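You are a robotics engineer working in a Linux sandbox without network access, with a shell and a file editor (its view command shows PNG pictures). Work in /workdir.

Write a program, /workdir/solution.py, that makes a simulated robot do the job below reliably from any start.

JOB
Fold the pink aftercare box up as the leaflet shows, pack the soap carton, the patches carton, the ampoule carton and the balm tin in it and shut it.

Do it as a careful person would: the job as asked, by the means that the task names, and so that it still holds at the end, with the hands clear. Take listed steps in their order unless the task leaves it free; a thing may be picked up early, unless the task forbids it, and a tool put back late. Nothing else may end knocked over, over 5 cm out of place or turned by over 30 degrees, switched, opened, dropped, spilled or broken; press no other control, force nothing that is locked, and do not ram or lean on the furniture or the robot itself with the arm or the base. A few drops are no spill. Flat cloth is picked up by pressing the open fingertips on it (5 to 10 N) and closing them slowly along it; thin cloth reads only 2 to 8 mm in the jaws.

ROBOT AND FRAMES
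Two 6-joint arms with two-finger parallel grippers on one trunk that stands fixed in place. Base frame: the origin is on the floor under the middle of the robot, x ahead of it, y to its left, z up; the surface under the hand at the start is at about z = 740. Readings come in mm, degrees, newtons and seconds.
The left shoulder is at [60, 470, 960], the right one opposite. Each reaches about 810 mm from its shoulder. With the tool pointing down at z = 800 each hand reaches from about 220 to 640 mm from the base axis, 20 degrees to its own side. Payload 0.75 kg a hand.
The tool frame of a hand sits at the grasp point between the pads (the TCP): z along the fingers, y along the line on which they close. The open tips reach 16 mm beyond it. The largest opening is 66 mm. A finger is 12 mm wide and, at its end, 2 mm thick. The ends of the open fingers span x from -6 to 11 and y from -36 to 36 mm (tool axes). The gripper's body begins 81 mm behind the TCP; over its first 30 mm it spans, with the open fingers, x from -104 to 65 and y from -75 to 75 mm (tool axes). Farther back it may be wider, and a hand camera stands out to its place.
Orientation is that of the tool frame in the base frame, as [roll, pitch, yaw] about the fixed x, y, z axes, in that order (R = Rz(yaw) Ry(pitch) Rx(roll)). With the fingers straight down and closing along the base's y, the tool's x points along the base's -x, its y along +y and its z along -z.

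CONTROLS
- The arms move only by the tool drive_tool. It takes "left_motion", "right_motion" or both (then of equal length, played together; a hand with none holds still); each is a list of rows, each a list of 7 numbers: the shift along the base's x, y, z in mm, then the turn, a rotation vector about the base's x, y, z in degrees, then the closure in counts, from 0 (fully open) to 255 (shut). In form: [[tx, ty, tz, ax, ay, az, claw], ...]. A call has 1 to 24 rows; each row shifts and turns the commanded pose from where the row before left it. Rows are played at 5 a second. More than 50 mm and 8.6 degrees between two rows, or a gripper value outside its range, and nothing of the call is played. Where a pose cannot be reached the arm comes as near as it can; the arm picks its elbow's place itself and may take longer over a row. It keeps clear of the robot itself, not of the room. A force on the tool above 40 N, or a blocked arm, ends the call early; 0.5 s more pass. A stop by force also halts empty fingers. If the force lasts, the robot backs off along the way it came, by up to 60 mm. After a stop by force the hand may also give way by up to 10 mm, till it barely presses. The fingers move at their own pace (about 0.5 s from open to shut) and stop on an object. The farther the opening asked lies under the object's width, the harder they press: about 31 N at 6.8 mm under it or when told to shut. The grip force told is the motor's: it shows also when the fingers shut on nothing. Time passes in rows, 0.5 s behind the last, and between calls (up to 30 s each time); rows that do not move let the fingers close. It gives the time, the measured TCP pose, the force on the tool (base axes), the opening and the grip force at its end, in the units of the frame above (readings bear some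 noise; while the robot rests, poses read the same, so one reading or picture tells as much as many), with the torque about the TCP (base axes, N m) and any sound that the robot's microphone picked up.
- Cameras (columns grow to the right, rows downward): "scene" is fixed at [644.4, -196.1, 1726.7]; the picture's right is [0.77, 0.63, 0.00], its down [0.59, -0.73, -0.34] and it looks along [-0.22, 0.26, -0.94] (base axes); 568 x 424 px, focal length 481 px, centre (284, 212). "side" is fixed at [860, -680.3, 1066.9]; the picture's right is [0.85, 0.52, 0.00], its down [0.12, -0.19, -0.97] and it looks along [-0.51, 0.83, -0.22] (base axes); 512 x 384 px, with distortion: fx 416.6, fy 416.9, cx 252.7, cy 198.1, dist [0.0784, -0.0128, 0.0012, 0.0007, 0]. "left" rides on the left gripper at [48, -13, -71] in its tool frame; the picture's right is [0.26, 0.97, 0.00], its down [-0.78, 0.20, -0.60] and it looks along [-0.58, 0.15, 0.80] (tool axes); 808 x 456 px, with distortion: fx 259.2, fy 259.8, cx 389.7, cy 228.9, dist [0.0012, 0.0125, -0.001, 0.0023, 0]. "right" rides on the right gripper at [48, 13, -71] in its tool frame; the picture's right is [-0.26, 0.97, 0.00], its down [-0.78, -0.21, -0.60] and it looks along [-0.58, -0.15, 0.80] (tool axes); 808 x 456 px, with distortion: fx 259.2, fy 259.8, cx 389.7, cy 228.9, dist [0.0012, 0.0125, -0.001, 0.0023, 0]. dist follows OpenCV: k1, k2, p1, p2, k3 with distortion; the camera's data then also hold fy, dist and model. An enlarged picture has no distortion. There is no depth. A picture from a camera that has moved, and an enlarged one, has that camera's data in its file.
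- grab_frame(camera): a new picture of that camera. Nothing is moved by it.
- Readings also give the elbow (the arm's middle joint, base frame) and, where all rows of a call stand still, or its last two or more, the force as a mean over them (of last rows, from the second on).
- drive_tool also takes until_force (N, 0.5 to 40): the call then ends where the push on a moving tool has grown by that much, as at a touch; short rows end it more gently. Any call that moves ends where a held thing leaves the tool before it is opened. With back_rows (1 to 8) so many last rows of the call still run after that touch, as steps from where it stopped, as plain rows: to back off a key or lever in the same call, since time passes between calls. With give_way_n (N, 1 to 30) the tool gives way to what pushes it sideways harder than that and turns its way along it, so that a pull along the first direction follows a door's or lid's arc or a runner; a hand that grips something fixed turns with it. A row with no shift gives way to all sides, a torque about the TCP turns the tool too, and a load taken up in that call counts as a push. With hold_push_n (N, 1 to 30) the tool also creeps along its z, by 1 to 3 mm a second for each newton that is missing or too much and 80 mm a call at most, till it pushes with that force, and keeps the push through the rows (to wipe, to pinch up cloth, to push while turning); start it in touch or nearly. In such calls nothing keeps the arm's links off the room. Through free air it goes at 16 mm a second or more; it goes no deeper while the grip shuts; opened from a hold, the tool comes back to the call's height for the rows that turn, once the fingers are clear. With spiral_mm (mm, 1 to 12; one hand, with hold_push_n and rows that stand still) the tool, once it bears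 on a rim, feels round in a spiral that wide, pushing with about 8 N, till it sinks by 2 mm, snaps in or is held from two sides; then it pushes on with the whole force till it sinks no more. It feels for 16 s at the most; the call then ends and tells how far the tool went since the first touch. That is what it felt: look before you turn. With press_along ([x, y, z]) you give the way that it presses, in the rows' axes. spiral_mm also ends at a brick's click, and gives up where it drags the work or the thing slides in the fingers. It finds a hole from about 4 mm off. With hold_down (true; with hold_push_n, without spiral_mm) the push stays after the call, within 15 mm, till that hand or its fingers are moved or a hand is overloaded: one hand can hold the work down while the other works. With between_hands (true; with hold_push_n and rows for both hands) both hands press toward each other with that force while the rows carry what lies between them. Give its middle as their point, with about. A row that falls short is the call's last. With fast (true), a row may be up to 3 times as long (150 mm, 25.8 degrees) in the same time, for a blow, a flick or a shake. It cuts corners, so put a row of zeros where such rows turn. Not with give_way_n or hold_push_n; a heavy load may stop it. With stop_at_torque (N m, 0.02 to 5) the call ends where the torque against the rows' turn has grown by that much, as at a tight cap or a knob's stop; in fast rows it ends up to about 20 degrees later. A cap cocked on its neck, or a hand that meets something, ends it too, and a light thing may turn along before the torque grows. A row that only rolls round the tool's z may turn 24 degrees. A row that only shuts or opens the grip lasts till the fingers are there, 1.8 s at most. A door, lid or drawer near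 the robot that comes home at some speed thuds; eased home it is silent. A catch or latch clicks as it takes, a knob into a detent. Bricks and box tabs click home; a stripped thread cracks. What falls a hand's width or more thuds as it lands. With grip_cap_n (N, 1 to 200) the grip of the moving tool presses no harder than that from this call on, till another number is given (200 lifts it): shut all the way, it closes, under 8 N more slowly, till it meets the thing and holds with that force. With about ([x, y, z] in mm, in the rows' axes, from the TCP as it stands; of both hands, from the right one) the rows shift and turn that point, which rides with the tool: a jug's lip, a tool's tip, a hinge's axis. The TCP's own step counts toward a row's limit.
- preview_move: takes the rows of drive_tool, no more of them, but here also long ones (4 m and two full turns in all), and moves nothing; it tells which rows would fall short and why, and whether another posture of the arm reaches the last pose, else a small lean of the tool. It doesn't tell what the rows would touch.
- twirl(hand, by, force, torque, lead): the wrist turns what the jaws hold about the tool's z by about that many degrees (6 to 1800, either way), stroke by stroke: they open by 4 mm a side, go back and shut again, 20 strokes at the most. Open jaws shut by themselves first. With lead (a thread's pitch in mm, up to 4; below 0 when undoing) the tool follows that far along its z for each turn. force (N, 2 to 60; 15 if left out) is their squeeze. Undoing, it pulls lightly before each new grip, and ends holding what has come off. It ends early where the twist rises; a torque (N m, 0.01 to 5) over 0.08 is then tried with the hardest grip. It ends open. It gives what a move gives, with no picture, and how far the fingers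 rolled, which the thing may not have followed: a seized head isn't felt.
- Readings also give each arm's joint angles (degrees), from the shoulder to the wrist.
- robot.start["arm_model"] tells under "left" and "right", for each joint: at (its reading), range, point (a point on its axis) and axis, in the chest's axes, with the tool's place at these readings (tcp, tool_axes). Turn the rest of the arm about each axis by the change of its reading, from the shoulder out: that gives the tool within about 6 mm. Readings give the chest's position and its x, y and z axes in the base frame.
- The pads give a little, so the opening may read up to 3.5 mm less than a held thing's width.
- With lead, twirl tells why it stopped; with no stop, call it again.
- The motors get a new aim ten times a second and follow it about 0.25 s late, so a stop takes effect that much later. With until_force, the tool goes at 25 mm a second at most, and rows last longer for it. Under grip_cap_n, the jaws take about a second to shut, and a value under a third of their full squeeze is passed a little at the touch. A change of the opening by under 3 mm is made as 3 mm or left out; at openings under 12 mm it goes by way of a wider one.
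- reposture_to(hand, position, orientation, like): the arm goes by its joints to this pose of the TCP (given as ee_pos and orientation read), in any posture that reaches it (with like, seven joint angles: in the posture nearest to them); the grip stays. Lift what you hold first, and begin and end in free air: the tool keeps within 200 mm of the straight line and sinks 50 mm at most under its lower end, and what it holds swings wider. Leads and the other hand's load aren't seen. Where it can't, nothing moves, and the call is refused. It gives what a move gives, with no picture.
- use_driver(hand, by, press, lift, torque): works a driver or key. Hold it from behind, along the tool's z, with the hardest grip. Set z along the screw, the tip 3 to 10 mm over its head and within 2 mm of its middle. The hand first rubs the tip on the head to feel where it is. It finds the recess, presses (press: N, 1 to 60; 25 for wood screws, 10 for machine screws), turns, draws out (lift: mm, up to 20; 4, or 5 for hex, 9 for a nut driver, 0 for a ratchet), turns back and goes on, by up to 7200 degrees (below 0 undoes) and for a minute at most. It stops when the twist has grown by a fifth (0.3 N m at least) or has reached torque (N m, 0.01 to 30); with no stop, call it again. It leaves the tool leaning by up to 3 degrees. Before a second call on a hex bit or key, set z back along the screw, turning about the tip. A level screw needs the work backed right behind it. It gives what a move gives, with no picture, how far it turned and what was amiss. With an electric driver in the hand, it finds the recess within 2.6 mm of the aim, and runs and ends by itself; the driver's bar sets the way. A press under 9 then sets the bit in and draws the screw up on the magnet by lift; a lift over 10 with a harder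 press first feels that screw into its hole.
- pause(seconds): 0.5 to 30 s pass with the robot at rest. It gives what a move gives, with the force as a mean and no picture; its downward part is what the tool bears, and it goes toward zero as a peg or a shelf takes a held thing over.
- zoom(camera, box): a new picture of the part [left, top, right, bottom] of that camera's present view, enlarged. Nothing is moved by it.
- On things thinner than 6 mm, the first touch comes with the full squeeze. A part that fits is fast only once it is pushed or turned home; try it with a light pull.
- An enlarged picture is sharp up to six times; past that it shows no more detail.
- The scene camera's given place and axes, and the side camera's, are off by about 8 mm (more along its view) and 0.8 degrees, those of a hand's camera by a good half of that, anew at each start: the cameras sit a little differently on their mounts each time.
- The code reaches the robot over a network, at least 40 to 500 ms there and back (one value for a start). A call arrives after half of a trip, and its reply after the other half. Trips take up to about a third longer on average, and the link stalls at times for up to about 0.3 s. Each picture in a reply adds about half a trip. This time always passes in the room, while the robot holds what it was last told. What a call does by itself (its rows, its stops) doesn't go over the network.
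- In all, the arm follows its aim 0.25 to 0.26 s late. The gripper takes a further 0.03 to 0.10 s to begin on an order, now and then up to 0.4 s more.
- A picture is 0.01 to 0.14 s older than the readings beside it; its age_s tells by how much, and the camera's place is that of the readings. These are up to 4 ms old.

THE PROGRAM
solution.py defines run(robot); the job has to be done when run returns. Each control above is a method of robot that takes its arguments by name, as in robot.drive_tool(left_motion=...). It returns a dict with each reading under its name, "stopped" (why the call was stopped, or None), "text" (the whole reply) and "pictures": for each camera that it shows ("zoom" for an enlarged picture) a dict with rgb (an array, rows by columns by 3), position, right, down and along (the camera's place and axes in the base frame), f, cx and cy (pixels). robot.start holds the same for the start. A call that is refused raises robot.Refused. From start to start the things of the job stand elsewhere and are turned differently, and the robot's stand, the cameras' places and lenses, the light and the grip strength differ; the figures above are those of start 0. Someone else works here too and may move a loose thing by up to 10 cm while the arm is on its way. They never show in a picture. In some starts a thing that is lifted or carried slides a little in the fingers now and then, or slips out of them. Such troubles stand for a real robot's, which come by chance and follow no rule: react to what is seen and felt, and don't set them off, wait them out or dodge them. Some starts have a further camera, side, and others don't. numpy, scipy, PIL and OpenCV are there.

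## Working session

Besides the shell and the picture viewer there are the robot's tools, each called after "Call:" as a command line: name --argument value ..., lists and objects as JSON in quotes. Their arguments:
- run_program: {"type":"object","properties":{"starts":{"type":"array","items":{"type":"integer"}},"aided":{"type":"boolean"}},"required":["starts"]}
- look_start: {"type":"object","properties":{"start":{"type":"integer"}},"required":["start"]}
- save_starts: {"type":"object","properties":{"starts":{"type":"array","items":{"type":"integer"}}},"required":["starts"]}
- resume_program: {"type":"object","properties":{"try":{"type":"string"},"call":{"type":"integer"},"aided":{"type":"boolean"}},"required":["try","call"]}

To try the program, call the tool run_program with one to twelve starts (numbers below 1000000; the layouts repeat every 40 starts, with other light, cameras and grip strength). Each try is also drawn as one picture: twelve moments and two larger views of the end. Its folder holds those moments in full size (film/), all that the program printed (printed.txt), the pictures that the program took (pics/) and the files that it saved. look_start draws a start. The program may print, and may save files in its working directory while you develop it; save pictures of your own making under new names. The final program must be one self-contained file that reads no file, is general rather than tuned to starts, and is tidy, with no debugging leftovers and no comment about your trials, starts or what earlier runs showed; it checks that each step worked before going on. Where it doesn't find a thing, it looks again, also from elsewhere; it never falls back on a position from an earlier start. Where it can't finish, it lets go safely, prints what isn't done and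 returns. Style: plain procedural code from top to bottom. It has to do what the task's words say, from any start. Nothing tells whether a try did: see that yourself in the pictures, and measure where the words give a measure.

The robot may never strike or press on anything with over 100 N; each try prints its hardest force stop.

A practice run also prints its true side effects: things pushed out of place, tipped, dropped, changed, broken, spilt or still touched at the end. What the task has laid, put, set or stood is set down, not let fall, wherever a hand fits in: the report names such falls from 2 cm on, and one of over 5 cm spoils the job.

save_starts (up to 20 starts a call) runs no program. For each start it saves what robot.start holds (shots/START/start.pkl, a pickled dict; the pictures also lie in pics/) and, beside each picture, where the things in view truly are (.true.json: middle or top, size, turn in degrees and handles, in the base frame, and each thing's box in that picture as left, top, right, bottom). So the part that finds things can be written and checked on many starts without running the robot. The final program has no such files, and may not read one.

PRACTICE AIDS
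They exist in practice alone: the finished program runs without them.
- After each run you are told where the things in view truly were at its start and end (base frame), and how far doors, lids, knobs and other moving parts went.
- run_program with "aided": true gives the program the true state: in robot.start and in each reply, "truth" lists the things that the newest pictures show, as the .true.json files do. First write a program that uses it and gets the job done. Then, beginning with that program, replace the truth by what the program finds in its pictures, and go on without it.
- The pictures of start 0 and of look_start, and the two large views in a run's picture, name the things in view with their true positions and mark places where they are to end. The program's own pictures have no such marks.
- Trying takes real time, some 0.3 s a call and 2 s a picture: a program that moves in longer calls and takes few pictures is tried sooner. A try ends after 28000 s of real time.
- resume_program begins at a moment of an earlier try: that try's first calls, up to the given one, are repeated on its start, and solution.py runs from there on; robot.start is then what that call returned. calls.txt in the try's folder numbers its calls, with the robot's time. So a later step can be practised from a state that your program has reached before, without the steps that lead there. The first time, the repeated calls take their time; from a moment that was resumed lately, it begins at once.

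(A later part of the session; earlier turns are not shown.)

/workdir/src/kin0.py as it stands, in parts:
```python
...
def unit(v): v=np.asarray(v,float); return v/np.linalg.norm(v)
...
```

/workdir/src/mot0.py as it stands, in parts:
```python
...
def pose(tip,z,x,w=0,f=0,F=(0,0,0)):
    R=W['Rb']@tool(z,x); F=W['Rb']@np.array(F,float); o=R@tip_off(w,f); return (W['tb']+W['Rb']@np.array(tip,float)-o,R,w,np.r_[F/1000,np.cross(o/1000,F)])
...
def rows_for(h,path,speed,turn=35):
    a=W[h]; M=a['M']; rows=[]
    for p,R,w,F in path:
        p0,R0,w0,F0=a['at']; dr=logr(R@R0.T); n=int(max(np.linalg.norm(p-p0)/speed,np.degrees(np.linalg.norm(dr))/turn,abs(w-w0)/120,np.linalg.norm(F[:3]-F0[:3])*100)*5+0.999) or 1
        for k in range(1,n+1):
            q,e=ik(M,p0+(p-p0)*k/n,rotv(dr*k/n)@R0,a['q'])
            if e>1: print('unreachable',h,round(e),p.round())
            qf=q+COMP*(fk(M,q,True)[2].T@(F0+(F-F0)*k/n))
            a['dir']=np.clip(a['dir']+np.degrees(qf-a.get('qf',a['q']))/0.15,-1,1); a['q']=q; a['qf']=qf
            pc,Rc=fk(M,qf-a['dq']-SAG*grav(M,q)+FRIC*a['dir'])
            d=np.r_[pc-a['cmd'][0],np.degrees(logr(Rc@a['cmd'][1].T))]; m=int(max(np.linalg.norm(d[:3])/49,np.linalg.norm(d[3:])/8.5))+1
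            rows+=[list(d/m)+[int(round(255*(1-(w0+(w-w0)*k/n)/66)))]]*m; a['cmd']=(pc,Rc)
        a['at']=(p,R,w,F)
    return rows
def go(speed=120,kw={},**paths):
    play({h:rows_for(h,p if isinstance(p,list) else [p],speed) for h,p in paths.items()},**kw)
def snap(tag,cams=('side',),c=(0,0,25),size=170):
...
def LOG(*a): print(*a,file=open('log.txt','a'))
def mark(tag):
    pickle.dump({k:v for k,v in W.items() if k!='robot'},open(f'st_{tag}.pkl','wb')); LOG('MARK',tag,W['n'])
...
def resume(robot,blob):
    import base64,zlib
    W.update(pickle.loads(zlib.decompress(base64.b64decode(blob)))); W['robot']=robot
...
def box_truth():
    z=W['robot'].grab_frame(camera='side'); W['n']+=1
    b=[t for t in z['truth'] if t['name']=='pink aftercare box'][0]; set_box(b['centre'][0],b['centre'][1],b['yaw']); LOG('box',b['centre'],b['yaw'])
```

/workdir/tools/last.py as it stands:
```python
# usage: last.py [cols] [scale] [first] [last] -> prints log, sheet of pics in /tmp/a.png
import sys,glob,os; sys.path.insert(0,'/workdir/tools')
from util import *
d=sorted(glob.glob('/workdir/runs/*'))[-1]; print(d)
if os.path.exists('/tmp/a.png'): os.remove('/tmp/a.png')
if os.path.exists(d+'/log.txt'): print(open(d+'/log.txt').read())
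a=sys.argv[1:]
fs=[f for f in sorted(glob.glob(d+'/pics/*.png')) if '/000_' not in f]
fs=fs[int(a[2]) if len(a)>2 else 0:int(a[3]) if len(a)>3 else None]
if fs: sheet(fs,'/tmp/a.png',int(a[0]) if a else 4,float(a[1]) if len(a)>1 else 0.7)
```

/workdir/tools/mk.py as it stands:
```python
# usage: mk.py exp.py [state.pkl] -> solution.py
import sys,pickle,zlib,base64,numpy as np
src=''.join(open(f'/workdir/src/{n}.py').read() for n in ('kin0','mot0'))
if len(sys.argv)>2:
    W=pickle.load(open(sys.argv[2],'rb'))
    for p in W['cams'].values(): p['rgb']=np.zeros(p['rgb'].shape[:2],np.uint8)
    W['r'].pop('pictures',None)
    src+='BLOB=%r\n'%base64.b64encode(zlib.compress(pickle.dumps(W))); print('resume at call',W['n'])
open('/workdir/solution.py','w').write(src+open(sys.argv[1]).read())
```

```bash
cd /workdir && mkdir -p exp && cat > exp/e1.py <<'E'
def run(robot):
    resume(robot,BLOB); W['left']['f']=-1
    X=[0,1,0]
    def P(a,w,F,h=2.5,x=80): a=np.radians(a); return pose([x,0,h],[np.sin(a),0,-np.cos(a)],X,w,-1,(0,0,-F))
    go(left=[P(-2,64,0,50),P(-2,64,0,15)])
    go(30,left=[P(-2,64,0),P(-2,64,12)]); snap('down',('side','left'),(110,0,25),90)
    go(30,left=[P(-2,53,12),P(-2,53,12)]); snap('pinch',('side','left'),(110,0,25),90); LOG(W['r']['left_gripper_width'],W['r']['left_grip_force']); mark('p')
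    for a in (10,20,30,40):
        go(30,left=[P(a,53,12)]); snap(a,('side',),(110,0,25),90); LOG(W['r']['left_gripper_width'],W['r']['left_grip_force'])
    go(30,left=[P(40,66,12)]); snap('open',('side',),(110,0,25),90)
    go(left=[P(40,66,0),P(40,66,0,40,70)]); snap('off',('side',),(110,0,25),90)
E
python3 tools/mk.py exp/e1.py runs/013_start5/st_a.pkl
```

```text
resume at call 33
```

Call:
resume_program --try "013_start5" --call 33 --aided true

```text
start 5: the program ran to its end; ended at 67 s after 19 calls; force stops 0; side effects: none; picture: runs/014_start5/film.png
truly, at the start (base frame, mm): pink aftercare box middle [338.0, 89.0, 741.0], turned -21.0 degrees; soap carton middle [477.0, -87.0, 758.0], turned -48.0 degrees; pink aftercare box inside top [339.0, 91.0, 743.0], turned -21.0 degrees; patches carton middle [626.0, -88.0, 757.0], turned -48.0 degrees; ampoule carton middle [559.0, -13.0, 757.0], turned -48.0 degrees; balm tin middle [544.0, -161.0, 757.0], turned -48.0 degrees; pink aftercare box back wall middle [371.0, 176.0, 741.0], turned to -0.0 degrees (shut 90.0, open 0.0); pink aftercare box front wall middle [306.0, 3.0, 741.0], turned to -0.0 degrees (shut 90.0, open 0.0); pink aftercare box left side middle [233.0, 129.0, 741.0], turned to -0.0 degrees (shut 90.0, open 0.0); pink aftercare box right side middle [443.0, 50.0, 741.0], turned to -0.0 degrees (shut 90.0, open 0.0); pink aftercare box left back ear middle [266.0, 215.0, 741.0], turned to 0.0 degrees (shut 90.0, open 0.0); pink aftercare box wall top middle [295.0, -24.0, 741.0], turned to -0.0 degrees (shut 90.0, open 0.0); pink aftercare box right back ear middle [475.0, 136.0, 741.0], turned to 0.0 degrees (shut 90.0, open 0.0); pink aftercare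 box left front ear middle [201.0, 42.0, 741.0], turned to -0.0 degrees (shut 90.0, open 0.0); pink aftercare box right front ear middle [410.0, -37.0, 741.0], turned to -0.0 degrees (shut 90.0, open 0.0); pink aftercare box inner wall middle [285.0, -51.0, 741.0], turned to -0.0 degrees (shut 90.0, open 0.0)
truly, at the end (base frame, mm): pink aftercare box middle [350.0, 90.0, 742.0], turned -21.0 degrees; soap carton middle [480.0, -94.0, 758.0], turned -46.0 degrees; pink aftercare box inside top [350.0, 92.0, 743.0], turned -21.0 degrees; patches carton middle [629.0, -90.0, 757.0], turned -46.0 degrees; ampoule carton middle [559.0, -19.0, 757.0], turned -46.0 degrees; balm tin middle [549.0, -167.0, 757.0], turned -46.0 degrees; pink aftercare box right side middle [455.0, 51.0, 742.0], turned to 0.0 degrees (shut 90.0, open 0.0); pink aftercare box right front ear middle [422.0, -36.0, 742.0], turned to 0.0 degrees (shut 90.0, open 0.0); pink aftercare box right back ear middle [487.0, 137.0, 742.0], turned to 0.1 degrees (shut 90.0, open 0.0); pink aftercare box front wall middle [317.0, 4.0, 742.0], turned to 0.0 degrees (shut 90.0, open 0.0); pink aftercare box back wall middle [382.0, 177.0, 742.0], turned to -0.0 degrees (shut 90.0, open 0.0); pink aftercare box wall top middle [307.0, -23.0, 742.0], turned to -0.0 degrees (shut 90.0, open 0.0); pink aftercare box inner wall middle [297.0, -50.0, 742.0], turned to -0.0 degrees (shut 90.0, open 0.0); pink aftercare box right lid wing middle [508.0, 225.0, 742.0], turned to 0.0 degrees (shut 90.0, open 0.0); aftercare board middle [555.0, -93.0, 744.0], turned -46.0 degrees; pink aftercare box left side middle [245.0, 130.0, 742.0], turned to 0.0 degrees (shut 90.0, open 0.0)
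truly, parts that move: pink aftercare box back wall turns from 90 (shut) to 0 (open) degrees: -0 at the start, -0 to -0 on the way, -0 at the end; pink aftercare box front wall turns from 90 (shut) to 0 (open) degrees: -0 at the start, -0 to -0 on the way, 0 at the end; pink aftercare box left side turns from 90 (shut) to 0 (open) degrees: -0 at the start, -0 to -0 on the way, 0 at the end; pink aftercare box right side turns from 90 (shut) to 0 (open) degrees: -0 at the start, -0 to 0.6 on the way, 0 at the end; pink aftercare box left back ear turns from 90 (shut) to 0 (open) degrees: 0 at the start, 0 to 0 on the way, 0 at the end; pink aftercare box wall top turns from 90 (shut) to 0 (open) degrees: -0 at the start, -0 to -0 on the way, -0 at the end; pink aftercare box right back ear turns from 90 (shut) to 0 (open) degrees: 0 at the start, 0 to 0.1 on the way, 0.1 at the end; pink aftercare box left front ear turns from 90 (shut) to 0 (open) degrees: -0 at the start, -0 to -0 on the way, 0 at the end
```

```bash
cd /workdir && python3 tools/last.py 4 0.6
```

```text
/workdir/runs/014_start5
down 37 {'box': [356.0, 87.0, 741.0, -21.0, 0]} ('l', [77.8, 1.1, 1.4], [5.4, -7.6, 16.5]) ('r', [92.9, -323.1, 233.2], [5.0, 3.2, 0.9])
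pinch 40 {'box': [353.0, 89.0, 741.0, -21.0, 0], 'rs': 1} ('l', [80.4, 2.6, 1.2], [10.7, -10.2, 5.5]) ('r', [92.8, -323.1, 233.2], [5.1, 3.2, 0.4])
54.1 3.4
MARK p 40
10 42 {'box': [352.0, 89.0, 741.0, -21.0, 0]} ('l', [79.7, 3.2, 1.3], [7.3, -5.7, 6.4]) ('r', [92.8, -323.1, 233.2], [4.1, 3.7, 0.7])
52.5 0.0
20 44 {'box': [352.0, 89.0, 741.0, -21.0, 0]} ('l', [79.4, 3.4, 1.3], [7.6, -5.9, 6.1]) ('r', [92.8, -323.1, 233.2], [3.9, 2.5, 0.4])
52.1 0.0
30 46 {'box': [352.0, 89.0, 741.0, -21.0, 0]} ('l', [79.1, 3.7, 1.7], [5.9, -5.2, 5.0]) ('r', [92.8, -323.1, 233.2], [4.6, 3.2, 0.3])
51.8 0.1
40 48 {'box': [352.0, 89.0, 741.0, -21.0, 0]} ('l', [79.1, 3.8, 2.1], [6.1, -6.8, 4.5]) ('r', [92.8, -323.1, 233.2], [5.1, 2.9, 0.2])
51.5 0.0
open 50 {'box': [350.0, 90.0, 742.0, -21.0, 0]} ('l', [75.7, 3.5, 2.0], [-4.2, 6.6, 5.5]) ('r', [92.8, -323.1, 233.2], [5.9, 2.8, 0.6])
off 52 {'box': [350.0, 90.0, 742.0, -21.0, 0]} ('l', [67.7, 0.7, 40.0], [4.5, -6.3, -4.6]) ('r', [92.8, -323.1, 233.2], [4.6, 3.8, 0.9])
```

View /tmp/a.png

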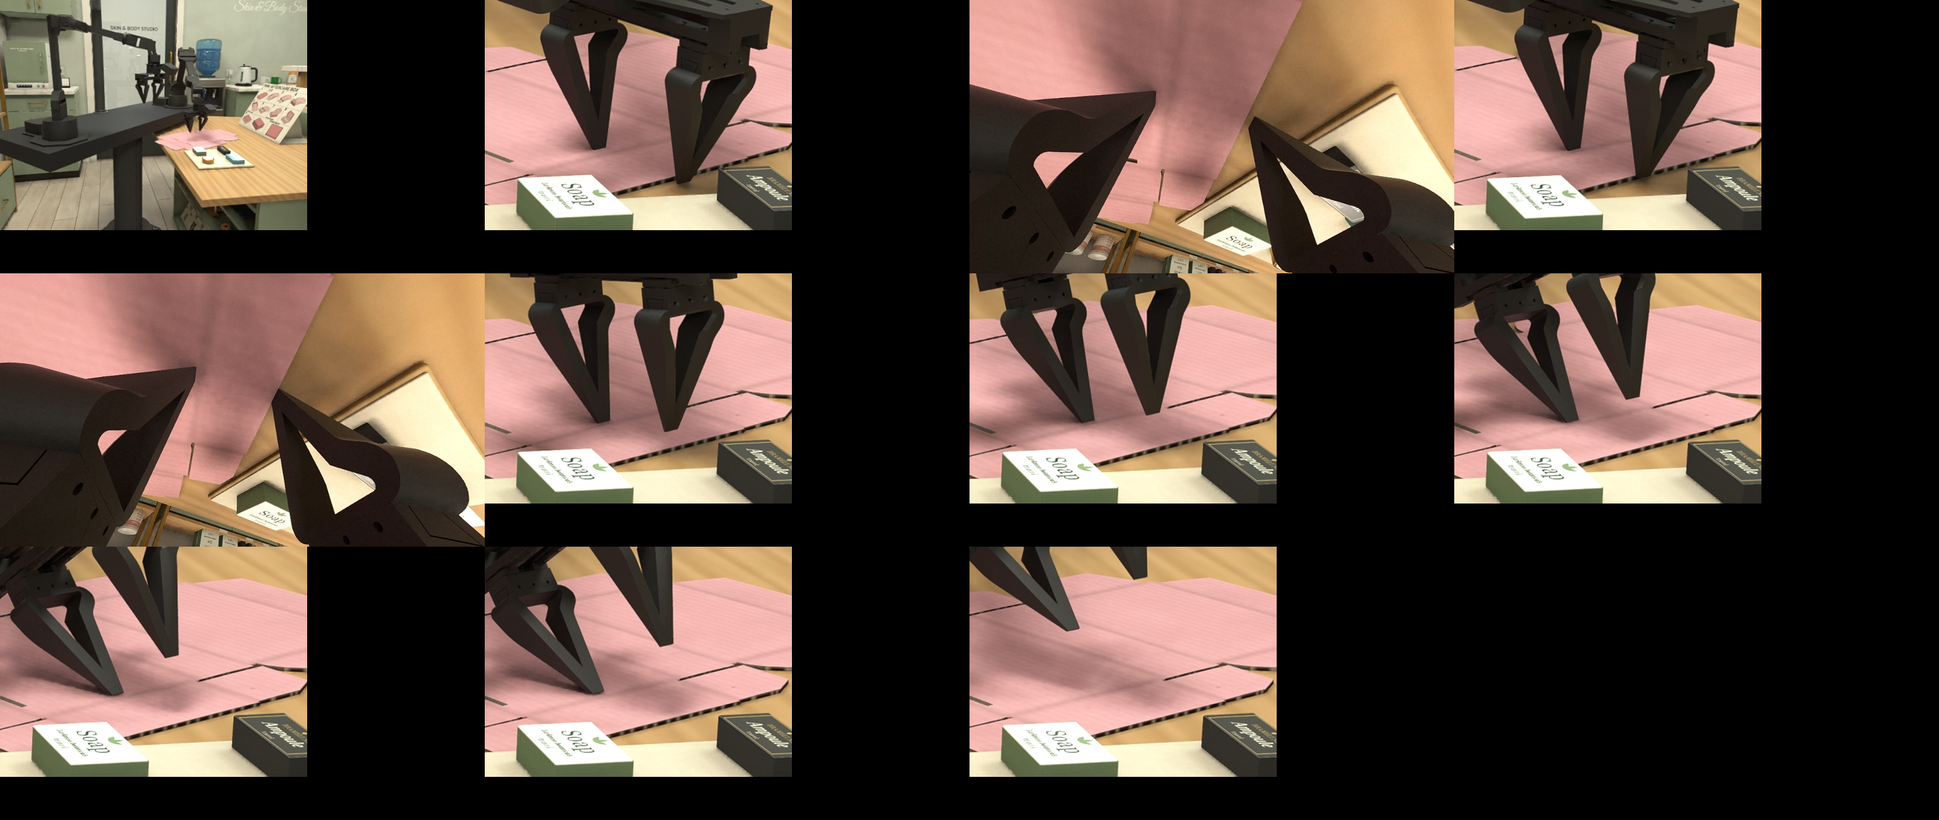

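```bash
cd /workdir && cat > exp/e1.py <<'E'
def run(robot):
    resume(robot,BLOB); W['left']['f']=-1
    X=[0,1,0]
    def P(a,w,F,h=2.5,x=80): a=np.radians(a); return pose([x,0,h],[np.sin(a),0,-np.cos(a)],X,w,-1,(0,0,-F))
    def G(): LOG('   grip',W['r']['left_gripper_width'],W['r']['left_grip_force'])
    go(left=[P(-5,64,0,50),P(-5,64,0,15)])
    go(30,left=[P(-5,64,0),P(-5,64,22)]); snap('down',('side',),(135,0,5),30)
    go(30,left=[P(-5,49,22),P(-5,49,22)]); snap('pinch',('side',),(135,0,5),30); G(); mark('p')
    for a in (0,5,10,20,30,40):
        go(30,left=[P(a,49,22)]); snap(a,('side',),(120,0,15),50); G()
    go(30,left=[P(40,66,12)]); snap('open',('side',),(110,0,25),90)
    go(left=[P(40,66,0),P(40,66,0,40,70)]); snap('off',('side',),(110,0,25),90)
E
python3 tools/mk.py exp/e1.py runs/013_start5/st_a.pkl; sed -i "s#fs=\[f for f in sorted(glob.glob(d+'/pics/\*.png')) if '/000_' not in f\]#fs=[f for f in sorted(glob.glob(d+'/pics/*.png')) if '/000_' not in f]#" tools/last.py; ls runs/014_start5/pics
```

```text
resume at call 33
042_side.json
042_side.png
046_zoom.json
046_zoom.png
047_left.json
047_left.png
049_zoom.json
049_zoom.png
050_left.json
050_left.png
052_zoom.json
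052_zoom.png
054_zoom.json
054_zoom.png
056_zoom.json
056_zoom.png
059_zoom.json
059_zoom.png
061_zoom.json
061_zoom.png
063_zoom.json
063_zoom.png
```

Call:
resume_program --try "013_start5" --call 33 --aided true

```text
start 5: the program ran to its end; ended at 70 s after 21 calls; force stops 0; side effects: none; picture: runs/015_start5/film.png
truly, at the start (base frame, mm): pink aftercare box middle [338.0, 89.0, 741.0], turned -21.0 degrees; soap carton middle [477.0, -87.0, 758.0], turned -48.0 degrees; pink aftercare box inside top [339.0, 91.0, 743.0], turned -21.0 degrees; patches carton middle [626.0, -88.0, 757.0], turned -48.0 degrees; ampoule carton middle [559.0, -13.0, 757.0], turned -48.0 degrees; balm tin middle [544.0, -161.0, 757.0], turned -48.0 degrees; pink aftercare box back wall middle [371.0, 176.0, 741.0], turned to -0.0 degrees (shut 90.0, open 0.0); pink aftercare box front wall middle [306.0, 3.0, 741.0], turned to -0.0 degrees (shut 90.0, open 0.0); pink aftercare box left side middle [233.0, 129.0, 741.0], turned to -0.0 degrees (shut 90.0, open 0.0); pink aftercare box right side middle [443.0, 50.0, 741.0], turned to -0.0 degrees (shut 90.0, open 0.0); pink aftercare box left back ear middle [266.0, 215.0, 741.0], turned to 0.0 degrees (shut 90.0, open 0.0); pink aftercare box wall top middle [295.0, -24.0, 741.0], turned to -0.0 degrees (shut 90.0, open 0.0); pink aftercare box right back ear middle [475.0, 136.0, 741.0], turned to 0.0 degrees (shut 90.0, open 0.0); pink aftercare box left front ear middle [201.0, 42.0, 741.0], turned to -0.0 degrees (shut 90.0, open 0.0); pink aftercare box right front ear middle [410.0, -37.0, 741.0], turned to -0.0 degrees (shut 90.0, open 0.0); pink aftercare box inner wall middle [285.0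, -51.0, 741.0], turned to -0.0 degrees (shut 90.0, open 0.0)
truly, at the end (base frame, mm): pink aftercare box middle [345.0, 93.0, 742.0], turned -21.0 degrees; soap carton middle [480.0, -94.0, 758.0], turned -46.0 degrees; pink aftercare box inside top [346.0, 95.0, 743.0], turned -21.0 degrees; patches carton middle [628.0, -90.0, 757.0], turned -46.0 degrees; ampoule carton middle [559.0, -18.0, 757.0], turned -46.0 degrees; balm tin middle [549.0, -166.0, 757.0], turned -46.0 degrees; pink aftercare box right side middle [450.0, 54.0, 742.0], turned to 0.0 degrees (shut 90.0, open 0.0); pink aftercare box right front ear middle [417.0, -33.0, 742.0], turned to 0.0 degrees (shut 90.0, open 0.0); pink aftercare box right back ear middle [482.0, 139.0, 742.0], turned to 0.0 degrees (shut 90.0, open 0.0); pink aftercare box front wall middle [312.0, 7.0, 742.0], turned to 0.0 degrees (shut 90.0, open 0.0); pink aftercare box back wall middle [378.0, 180.0, 742.0], turned to -0.0 degrees (shut 90.0, open 0.0); pink aftercare box wall top middle [302.0, -20.0, 742.0], turned to -0.0 degrees (shut 90.0, open 0.0); pink aftercare box inner wall middle [292.0, -47.0, 742.0], turned to -0.0 degrees (shut 90.0, open 0.0); pink aftercare box right lid wing middle [504.0, 228.0, 742.0], turned to 0.0 degrees (shut 90.0, open 0.0); aftercare board middle [554.0, -92.0, 744.0], turned -46.0 degrees; pink aftercare box left side middle [240.0, 133.0, 742.0], turned to 0.0 degrees (shut 90.0, open 0.0)
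truly, parts that move: pink aftercare box back wall turns from 90 (shut) to 0 (open) degrees: -0 at the start, -0 to -0 on the way, -0 at the end; pink aftercare box front wall turns from 90 (shut) to 0 (open) degrees: -0 at the start, -0 to -0 on the way, 0 at the end; pink aftercare box left side turns from 90 (shut) to 0 (open) degrees: -0 at the start, -0 to -0 on the way, 0 at the end; pink aftercare box right side turns from 90 (shut) to 0 (open) degrees: -0 at the start, -0 to 8.3 on the way, 0 at the end; pink aftercare box left back ear turns from 90 (shut) to 0 (open) degrees: 0 at the start, 0 to 0 on the way, 0 at the end; pink aftercare box wall top turns from 90 (shut) to 0 (open) degrees: -0 at the start, -0 to -0 on the way, -0 at the end; pink aftercare box right back ear turns from 90 (shut) to 0 (open) degrees: 0 at the start, 0 to 0 on the way, 0 at the end; pink aftercare box left front ear turns from 90 (shut) to 0 (open) degrees: -0 at the start, -0 to -0 on the way, 0 at the end
unreachable left 8 [461.  44. 768.]
unreachable left 12 [461.  44. 756.]
unreachable left 15 [461.  44. 756.]
unreachable left 19 [461.  44. 756.]
unreachable left 19 [461.  44. 756.]
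unreachable left 19 [461.  44. 756.]
unreachable left 19 [461.  44. 756.]
unreachable left 19 [461.  44. 756.]
unreachable left 19 [461.  44. 756.]
unreachable left 19 [461.  44. 756.]
unreachable left 19 [461.  44. 756.]
unreachable left 19 [461.  44. 756.]
unreachable left 19 [461.  44. 756.]
unreachable left 19 [461.  44. 756.]
unreachable left 19 [461.  44. 756.]
```

```bash
cd /workdir && python3 tools/last.py 4 0.7 1
```

```text
/workdir/runs/015_start5
down 36 {'box': [356.0, 87.0, 742.0, -21.0, 0]} ('l', [78.2, 2.4, 3.2], [-3.0, 1.0, 13.6]) ('r', [92.9, -323.1, 233.2], [5.0, 3.2, 0.9])
pinch 38 {'box': [351.0, 90.0, 742.0, -21.0, 0]} ('l', [82.0, 4.7, 1.4], [12.4, -12.2, 9.7]) ('r', [92.8, -323.1, 233.2], [5.1, 3.8, 1.7])
   grip 50.2 2.6
MARK p 38
0 40 {'box': [349.0, 91.0, 741.0, -20.0, 0], 'rs': 4} ('l', [79.7, 5.5, 1.1], [9.3, -9.2, 10.1]) ('r', [92.8, -323.1, 233.2], [4.5, 4.0, 1.2])
   grip 49.8 1.6
5 42 {'box': [347.0, 92.0, 741.0, -20.0, 0], 'rs': 8} ('l', [78.0, 6.0, 0.9], [10.3, -8.8, 8.6]) ('r', [92.8, -323.1, 233.2], [3.9, 3.4, 1.9])
   grip 49.8 0.9
10 44 {'box': [347.0, 92.0, 741.0, -20.0, 0]} ('l', [78.0, 6.2, 0.9], [7.3, -7.2, 10.7]) ('r', [92.8, -323.1, 233.2], [5.0, 4.1, 0.6])
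   grip 48.5 0.0
20 46 {'box': [347.0, 92.0, 741.0, -20.0, 0]} ('l', [77.4, 6.4, 1.3], [7.7, -7.1, 10.8]) ('r', [92.8, -323.1, 233.2], [4.4, 2.8, 0.8])
   grip 47.9 0.0
30 48 {'box': [347.0, 92.0, 741.0, -20.0, 0]} ('l', [77.2, 6.8, 1.6], [7.4, -7.3, 10.4]) ('r', [92.8, -323.1, 233.2], [4.7, 3.4, 0.9])
   grip 47.5 0.1
40 50 {'box': [347.0, 93.0, 741.0, -20.0, 0]} ('l', [76.5, 7.1, 1.7], [5.8, -5.9, 10.0]) ('r', [92.8, -323.1, 233.2], [5.6, 3.3, 1.4])
   grip 47.2 0.0
open 52 {'box': [345.0, 93.0, 741.0, -21.0, 0]} ('l', [74.6, 6.1, 2.6], [-2.0, 3.8, 3.2]) ('r', [92.8, -323.1, 233.2], [4.7, 3.8, 0.5])
off 54 {'box': [345.0, 93.0, 742.0, -21.0, 0]} ('l', [67.8, 0.4, 43.1], [3.8, -5.3, -4.9]) ('r', [92.8, -323.1, 233.2], [4.9, 2.8, 1.0])
```

View /tmp/a.png

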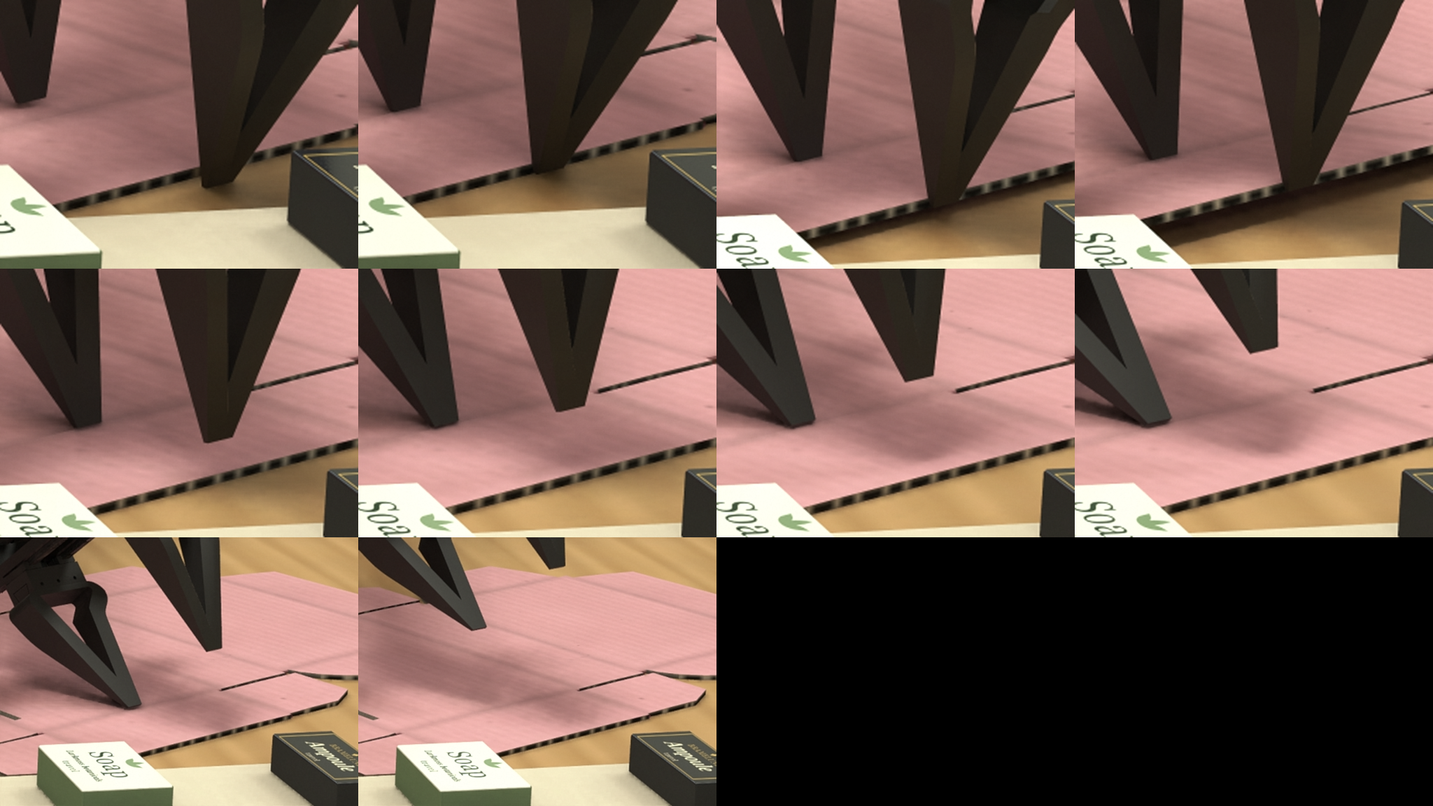

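```bash
cd /workdir && sed -i "s#rows+=\[list(d/m)+\[int(round(255\*(1-(w0+(w-w0)\*k/n)/66)))\]\]\*m#rows+=[list(d/m)+[a.get('claw') or int(round(255*(1-(w0+(w-w0)*k/n)/66)))]]*m#" src/mot0.py && grep -c "a.get('claw')" src/mot0.py && cat > exp/e1.py <<'E'
def run(robot):
    resume(robot,BLOB); W['left']['f']=-1
    X=[0,1,0]
    def P(a,w,F,h=2.5,x=78): a=np.radians(a); return pose([x,0,h],[np.sin(a),0,-np.cos(a)],X,w,-1,(0,0,-F))
    def G(): LOG('   grip',W['r']['left_gripper_width'],W['r']['left_grip_force'])
    go(left=[P(-3,64,0,50),P(-3,64,0,15)])
    go(30,left=[P(-3,64,0),P(-3,64,20)]); snap('down',('side',),(135,0,5),30)
    W['left']['claw']=255
    go(30,dict(grip_cap_n=4),left=[P(-3,58,20),P(-3,58,20)]); G()
    go(30,left=[P(20,57,20)]); snap(20,('side',),(120,0,15),50); G()
    go(30,left=[P(45,54,20)]); snap(45,('side',),(120,0,15),60); G(); mark('p')
    W['left']['claw']=0
    go(30,left=[P(45,66,12)]); snap('open',('side',),(110,0,25),90)
    go(left=[P(45,66,0),P(45,66,0,40,50)]); snap('off',('side',),(110,0,25),90)
E
python3 tools/mk.py exp/e1.py runs/013_start5/st_a.pkl
```

```text
1
resume at call 33
```

Call:
resume_program --try "013_start5" --call 33 --aided true

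```text
start 5: the program ran to its end; ended at 68 s after 12 calls; force stops 0; side effects: none; picture: runs/016_start5/film.png
truly, at the start (base frame, mm): pink aftercare box middle [338.0, 89.0, 741.0], turned -21.0 degrees; soap carton middle [477.0, -87.0, 758.0], turned -48.0 degrees; pink aftercare box inside top [339.0, 91.0, 743.0], turned -21.0 degrees; patches carton middle [626.0, -88.0, 757.0], turned -48.0 degrees; ampoule carton middle [559.0, -13.0, 757.0], turned -48.0 degrees; balm tin middle [544.0, -161.0, 757.0], turned -48.0 degrees; pink aftercare box back wall middle [371.0, 176.0, 741.0], turned to -0.0 degrees (shut 90.0, open 0.0); pink aftercare box front wall middle [306.0, 3.0, 741.0], turned to -0.0 degrees (shut 90.0, open 0.0); pink aftercare box left side middle [233.0, 129.0, 741.0], turned to -0.0 degrees (shut 90.0, open 0.0); pink aftercare box right side middle [443.0, 50.0, 741.0], turned to -0.0 degrees (shut 90.0, open 0.0); pink aftercare box left back ear middle [266.0, 215.0, 741.0], turned to 0.0 degrees (shut 90.0, open 0.0); pink aftercare box wall top middle [295.0, -24.0, 741.0], turned to -0.0 degrees (shut 90.0, open 0.0); pink aftercare box right back ear middle [475.0, 136.0, 741.0], turned to 0.0 degrees (shut 90.0, open 0.0); pink aftercare box left front ear middle [201.0, 42.0, 741.0], turned to -0.0 degrees (shut 90.0, open 0.0); pink aftercare box right front ear middle [410.0, -37.0, 741.0], turned to -0.0 degrees (shut 90.0, open 0.0); pink aftercare box inner wall middle [285.0, -51.0, 741.0], turned to -0.0 degrees (shut 90.0, open 0.0)
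truly, at the end (base frame, mm): pink aftercare box middle [355.0, 89.0, 742.0], turned -21.0 degrees; soap carton middle [480.0, -95.0, 758.0], turned -46.0 degrees; pink aftercare box inside top [356.0, 91.0, 743.0], turned -21.0 degrees; patches carton middle [629.0, -91.0, 757.0], turned -46.0 degrees; ampoule carton middle [559.0, -19.0, 757.0], turned -46.0 degrees; balm tin middle [549.0, -167.0, 757.0], turned -46.0 degrees; pink aftercare box right side middle [459.0, 48.0, 744.0], turned to 4.7 degrees (shut 90.0, open 0.0); pink aftercare box right front ear middle [426.0, -38.0, 743.0], turned to -0.2 degrees (shut 90.0, open 0.0); pink aftercare box front wall middle [321.0, 3.0, 742.0], turned to 0.0 degrees (shut 90.0, open 0.0); pink aftercare box right back ear middle [493.0, 134.0, 744.0], turned to 0.0 degrees (shut 90.0, open 0.0); pink aftercare box back wall middle [389.0, 175.0, 742.0], turned to 0.0 degrees (shut 90.0, open 0.0); pink aftercare box wall top middle [311.0, -23.0, 742.0], turned to -0.0 degrees (shut 90.0, open 0.0); pink aftercare box inner wall middle [300.0, -50.0, 742.0], turned to -0.0 degrees (shut 90.0, open 0.0); pink aftercare box left side middle [251.0, 130.0, 742.0], turned to 0.0 degrees (shut 90.0, open 0.0); pink aftercare box right lid wing middle [516.0, 222.0, 742.0], turned to 0.0 degrees (shut 90.0, open 0.0); pink aftercare box left front ear middle [217.0, 44.0, 742.0], turned to 0.0 degrees (shut 90.0, open 0.0)
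truly, parts that move: pink aftercare box back wall turns from 90 (shut) to 0 (open) degrees: -0 at the start, -0 to -0 on the way, 0 at the end; pink aftercare box front wall turns from 90 (shut) to 0 (open) degrees: -0 at the start, -0 to -0 on the way, 0 at the end; pink aftercare box left side turns from 90 (shut) to 0 (open) degrees: -0 at the start, -0 to -0 on the way, 0 at the end; pink aftercare box right side turns from 90 (shut) to 0 (open) degrees: -0 at the start, -0 to 4.7 on the way, 4.7 at the end; pink aftercare box left back ear turns from 90 (shut) to 0 (open) degrees: 0 at the start, 0 to 0 on the way, 0 at the end; pink aftercare box wall top turns from 90 (shut) to 0 (open) degrees: -0 at the start, -0 to -0 on the way, -0 at the end; pink aftercare box right back ear turns from 90 (shut) to 0 (open) degrees: 0 at the start, 0 to 0 on the way, 0 at the end; pink aftercare box left front ear turns from 90 (shut) to 0 (open) degrees: -0 at the start, -0 to -0 on the way, 0 at the end
```

```bash
cd /workdir && python3 tools/last.py 5 0.5 1
```

```text
/workdir/runs/016_start5
down 36 {'box': [356.0, 87.0, 741.0, -21.0, 0]} ('l', [76.5, 1.1, 1.4], [5.4, -7.4, 23.4]) ('r', [92.9, -323.1, 233.2], [5.0, 3.2, 0.9])
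   grip 61.1 10.2
20 39 {'box': [356.0, 87.0, 741.0, -20.0, 0], 'rs': 4} ('l', [76.9, 2.0, 1.3], [-2.8, 1.1, 14.1]) ('r', [92.8, -323.2, 233.2], [4.6, 4.0, 1.2])
   grip 38.0 0.7
45 41 {'box': [359.0, 88.0, 741.0, -21.0, 0], 'rs': 5} ('l', [81.5, 5.2, 1.6], [1.2, -1.7, 0.9]) ('r', [92.8, -323.2, 233.2], [3.9, 3.5, 1.9])
   grip 0.0 7.7
MARK p 41
open 43 {'box': [355.0, 90.0, 741.0, -21.0, 0], 'rs': 5} ('l', [77.9, 4.3, 1.9], [-2.2, 2.5, 5.5]) ('r', [92.8, -323.2, 233.2], [5.0, 4.1, 0.6])
off 45 {'box': [355.0, 89.0, 742.0, -21.0, 0], 'rs': 5} ('l', [49.0, 0.1, 40.2], [3.2, -5.4, -4.7]) ('r', [92.8, -323.2, 233.2], [4.5, 2.8, 0.8])
```

View /tmp/a.png

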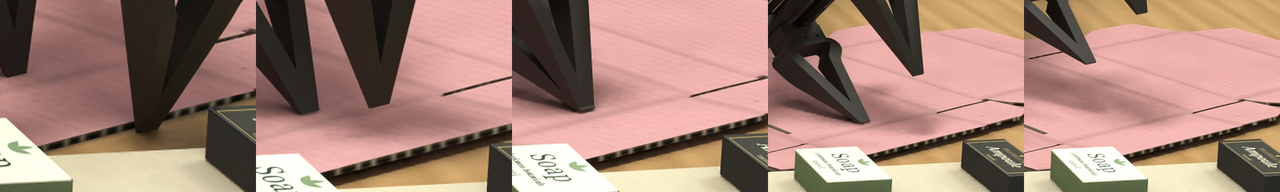

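```bash
cd /workdir && cat >> src/mot0.py <<'E'
def drag(h,at,d,z=(0,0,-1),x=(-1,0,0),F=12):
    at=np.array(at,float); u=unit(d)*F*0.4
    go(**{h:[pose([*at,40],z,x),pose([*at,15],z,x)]})
    go(30,**{h:[pose([*at,3],z,x),pose([*at,3],z,x,F=(0,0,-F))]}); at=at+d
    go(40,**{h:[pose([*at,3],z,x,F=(u[0],u[1],-F))]})
    go(**{h:[pose([*at,3],z,x),pose([*at,40],z,x)]}); box_truth()
E
cat > exp/e1.py <<'E'
def run(robot):
    resume(robot,BLOB); drag('left',(0,30),(-35,20)); mark('clear'); W['left']['f']=-1
    X=[0,1,0]
    def P(a,w,F,h=2.5,x=78): a=np.radians(a); return pose([x,0,h],[np.sin(a),0,-np.cos(a)],X,w,-1,(0,0,-F))
    def G(): LOG('   grip',W['r']['left_gripper_width'],W['r']['left_grip_force'])
    go(left=[P(-4,64,0,50),P(-4,64,0,15)])
    go(30,left=[P(-4,64,0),P(-4,64,20)]); snap('down',('side',),(135,0,5),30)
    W['left']['claw']=255
    go(30,dict(grip_cap_n=3),left=[P(-4,58,20),P(-4,58,20)]); G()
    for a in (0,4,8,14,20,30,45):
        go(30,left=[P(a,57,20)]); snap(a,('side',),(120,0,15),45); G()
    mark('p')
    W['left']['claw']=0
    go(30,left=[P(45,66,12)]); snap('open',('side',),(110,0,25),90)
    go(left=[P(45,66,0),P(45,66,0,40,50)]); snap('off',('side',),(110,0,25),90)
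E
python3 tools/mk.py exp/e1.py runs/013_start5/st_a.pkl
```

```text
resume at call 33
```

Call:
resume_program --try "013_start5" --call 33 --aided true

```text
start 5: the program ran to its end; ended at 80 s after 27 calls; force stops 0; side effects: none; picture: runs/017_start5/film.png
truly, at the start (base frame, mm): pink aftercare box middle [338.0, 89.0, 741.0], turned -21.0 degrees; soap carton middle [477.0, -87.0, 758.0], turned -48.0 degrees; pink aftercare box inside top [339.0, 91.0, 743.0], turned -21.0 degrees; patches carton middle [626.0, -88.0, 757.0], turned -48.0 degrees; ampoule carton middle [559.0, -13.0, 757.0], turned -48.0 degrees; balm tin middle [544.0, -161.0, 757.0], turned -48.0 degrees; pink aftercare box back wall middle [371.0, 176.0, 741.0], turned to -0.0 degrees (shut 90.0, open 0.0); pink aftercare box front wall middle [306.0, 3.0, 741.0], turned to -0.0 degrees (shut 90.0, open 0.0); pink aftercare box left side middle [233.0, 129.0, 741.0], turned to -0.0 degrees (shut 90.0, open 0.0); pink aftercare box right side middle [443.0, 50.0, 741.0], turned to -0.0 degrees (shut 90.0, open 0.0); pink aftercare box left back ear middle [266.0, 215.0, 741.0], turned to 0.0 degrees (shut 90.0, open 0.0); pink aftercare box wall top middle [295.0, -24.0, 741.0], turned to -0.0 degrees (shut 90.0, open 0.0); pink aftercare box right back ear middle [475.0, 136.0, 741.0], turned to 0.0 degrees (shut 90.0, open 0.0); pink aftercare box left front ear middle [201.0, 42.0, 741.0], turned to -0.0 degrees (shut 90.0, open 0.0); pink aftercare box right front ear middle [410.0, -37.0, 741.0], turned to -0.0 degrees (shut 90.0, open 0.0); pink aftercare box inner wall middle [285.0, -51.0, 741.0], turned to -0.0 degrees (shut 90.0, open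 0.0)
truly, at the end (base frame, mm): pink aftercare box middle [324.0, 120.0, 742.0], turned -21.0 degrees; soap carton middle [480.0, -94.0, 758.0], turned -46.0 degrees; pink aftercare box inside top [325.0, 122.0, 743.0], turned -21.0 degrees; patches carton middle [628.0, -90.0, 757.0], turned -46.0 degrees; ampoule carton middle [559.0, -18.0, 757.0], turned -46.0 degrees; balm tin middle [549.0, -166.0, 757.0], turned -46.0 degrees; pink aftercare box right side middle [429.0, 81.0, 742.0], turned to 0.2 degrees (shut 90.0, open 0.0); pink aftercare box right front ear middle [397.0, -6.0, 742.0], turned to 0.0 degrees (shut 90.0, open 0.0); pink aftercare box right back ear middle [462.0, 167.0, 742.0], turned to 0.1 degrees (shut 90.0, open 0.0); pink aftercare box front wall middle [292.0, 34.0, 742.0], turned to 0.1 degrees (shut 90.0, open 0.0); pink aftercare box back wall middle [357.0, 207.0, 742.0], turned to -0.0 degrees (shut 90.0, open 0.0); pink aftercare box wall top middle [282.0, 7.0, 742.0], turned to -0.0 degrees (shut 90.0, open 0.0); pink aftercare box inner wall middle [272.0, -20.0, 742.0], turned to -0.0 degrees (shut 90.0, open 0.0); pink aftercare box left side middle [219.0, 160.0, 742.0], turned to 0.0 degrees (shut 90.0, open 0.0); pink aftercare box right lid wing middle [483.0, 256.0, 742.0], turned to 0.0 degrees (shut 90.0, open 0.0); pink aftercare box lid middle [387.0, 288.0, 742.0], turned to 0.0 degrees (shut 90.0, open 0.0)
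truly, parts that move: pink aftercare box back wall turns from 90 (shut) to 0 (open) degrees: -0 at the start, -0 to -0 on the way, -0 at the end; pink aftercare box front wall turns from 90 (shut) to 0 (open) degrees: -0 at the start, -0 to 0.1 on the way, 0.1 at the end; pink aftercare box left side turns from 90 (shut) to 0 (open) degrees: -0 at the start, -0 to -0 on the way, 0 at the end; pink aftercare box right side turns from 90 (shut) to 0 (open) degrees: -0 at the start, -0 to 12.8 on the way, 0.2 at the end; pink aftercare box left back ear turns from 90 (shut) to 0 (open) degrees: 0 at the start, 0 to 0 on the way, 0 at the end; pink aftercare box wall top turns from 90 (shut) to 0 (open) degrees: -0 at the start, -0 to -0 on the way, -0 at the end; pink aftercare box right back ear turns from 90 (shut) to 0 (open) degrees: 0 at the start, 0 to 0.1 on the way, 0.1 at the end; pink aftercare box left front ear turns from 90 (shut) to 0 (open) degrees: -0 at the start, -0 to -0 on the way, 0 at the end
```

```bash
cd /workdir && python3 tools/last.py 5 0.55 2
```

```text
/workdir/runs/017_start5
box [329.0, 118.0, 742.0] -22.0
MARK clear 38
down 41 {'box': [329.0, 118.0, 742.0, -22.0, 0]} ('l', [78.0, 1.8, 1.8], [-3.9, 0.8, 22.6]) ('r', [135.2, -340.1, 233.2], [5.1, 4.1, 0.6])
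   grip 57.4 2.7
0 44 {'box': [328.0, 119.0, 741.0, -21.0, 0], 'rs': 4} ('l', [79.6, 2.6, 1.3], [8.2, -8.6, 10.4]) ('r', [135.1, -340.1, 233.2], [4.7, 3.4, 0.9])
   grip 57.1 2.3
4 46 {'box': [327.0, 119.0, 741.0, -21.0, 0], 'rs': 8} ('l', [78.8, 2.9, 1.1], [7.3, -7.1, 10.0]) ('r', [135.1, -340.1, 233.2], [5.6, 3.3, 1.4])
   grip 56.8 2.6
8 48 {'box': [327.0, 119.0, 741.0, -21.0, 0], 'rs': 13} ('l', [78.6, 2.8, 1.6], [8.8, -7.3, 10.2]) ('r', [135.1, -340.1, 233.2], [4.7, 3.8, 0.5])
   grip 56.8 2.3
14 50 {'box': [327.0, 119.0, 741.0, -21.0, 0]} ('l', [78.8, 3.2, 1.5], [0.6, 0.4, 9.7]) ('r', [135.1, -340.1, 233.2], [4.9, 2.8, 1.0])
   grip 42.9 0.0
20 52 {'box': [329.0, 118.0, 741.0, -20.0, 0]} ('l', [80.6, 3.5, 1.5], [-1.2, -0.4, 14.7]) ('r', [135.1, -340.1, 233.2], [4.5, 2.9, 0.9])
   grip 30.0 0.2
30 54 {'box': [332.0, 116.0, 741.0, -20.0, 0]} ('l', [84.8, 3.4, 1.6], [0.1, -1.4, 7.2]) ('r', [135.1, -340.1, 233.2], [5.3, 2.4, 0.4])
   grip 11.6 0.2
45 56 {'box': [331.0, 119.0, 741.0, -20.0, 0]} ('l', [84.9, 7.6, 1.7], [2.1, -2.4, 5.3]) ('r', [135.1, -340.1, 233.2], [5.4, 3.7, 0.8])
   grip 0.0 5.6
MARK p 56
open 58 {'box': [325.0, 121.0, 741.0, -20.0, 0]} ('l', [78.5, 6.6, 2.3], [-0.4, 2.5, 4.5]) ('r', [135.1, -340.1, 233.2], [4.2, 3.9, 0.3])
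off 60 {'box': [324.0, 120.0, 742.0, -21.0, 0]} ('l', [50.5, 0.9, 39.7], [3.1, -5.2, -4.5]) ('r', [135.1, -340.1, 233.2], [5.3, 4.0, 1.1])
```

View /tmp/a.png

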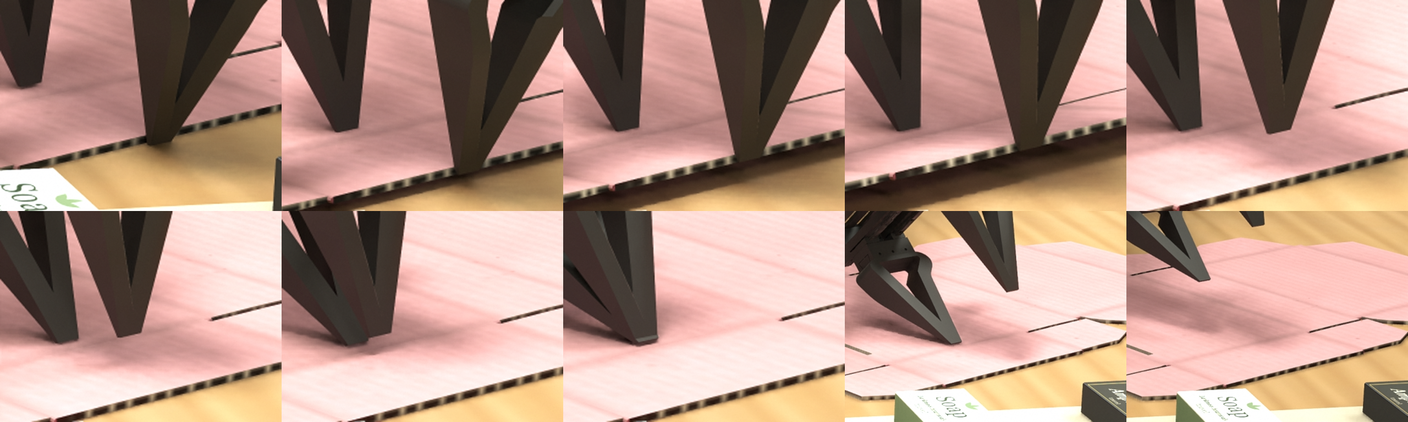

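```bash
cd /workdir && cat > exp/e1.py <<'E'
def run(robot):
    resume(robot,BLOB); W['left']['f']=-1
    X=[0,1,0]
    def P(a,w,F,h=2.5,x=78): a=np.radians(a); return pose([x,0,h],[np.sin(a),0,-np.cos(a)],X,w,-1,(0,0,-F))
    def G(): LOG('   grip',W['r']['left_gripper_width'],W['r']['left_grip_force'])
    go(left=[P(-3.5,64,0,50),P(-3.5,64,0,15)])
    go(30,left=[P(-3.5,64,0),P(-3.5,64,24)]); snap('down',('side',),(135,0,5),30)
    W['left']['claw']=255
    go(30,dict(grip_cap_n=7),left=[P(-3.5,58,24),P(-3.5,58,24)]); G()
    for a in (8,16,24,32,45):
        go(30,left=[P(a,57,24)]); snap(a,('side',),(120,0,15),45); G()
    mark('p')
    W['left']['claw']=0
    go(30,left=[P(45,66,12)]); snap('open',('side',),(110,0,25),90)
    go(left=[P(45,66,0),P(45,66,0,40,50)]); snap('off',('side',),(110,0,25),90)
E
python3 tools/mk.py exp/e1.py runs/017_start5/st_clear.pkl
```

```text
resume at call 38
```

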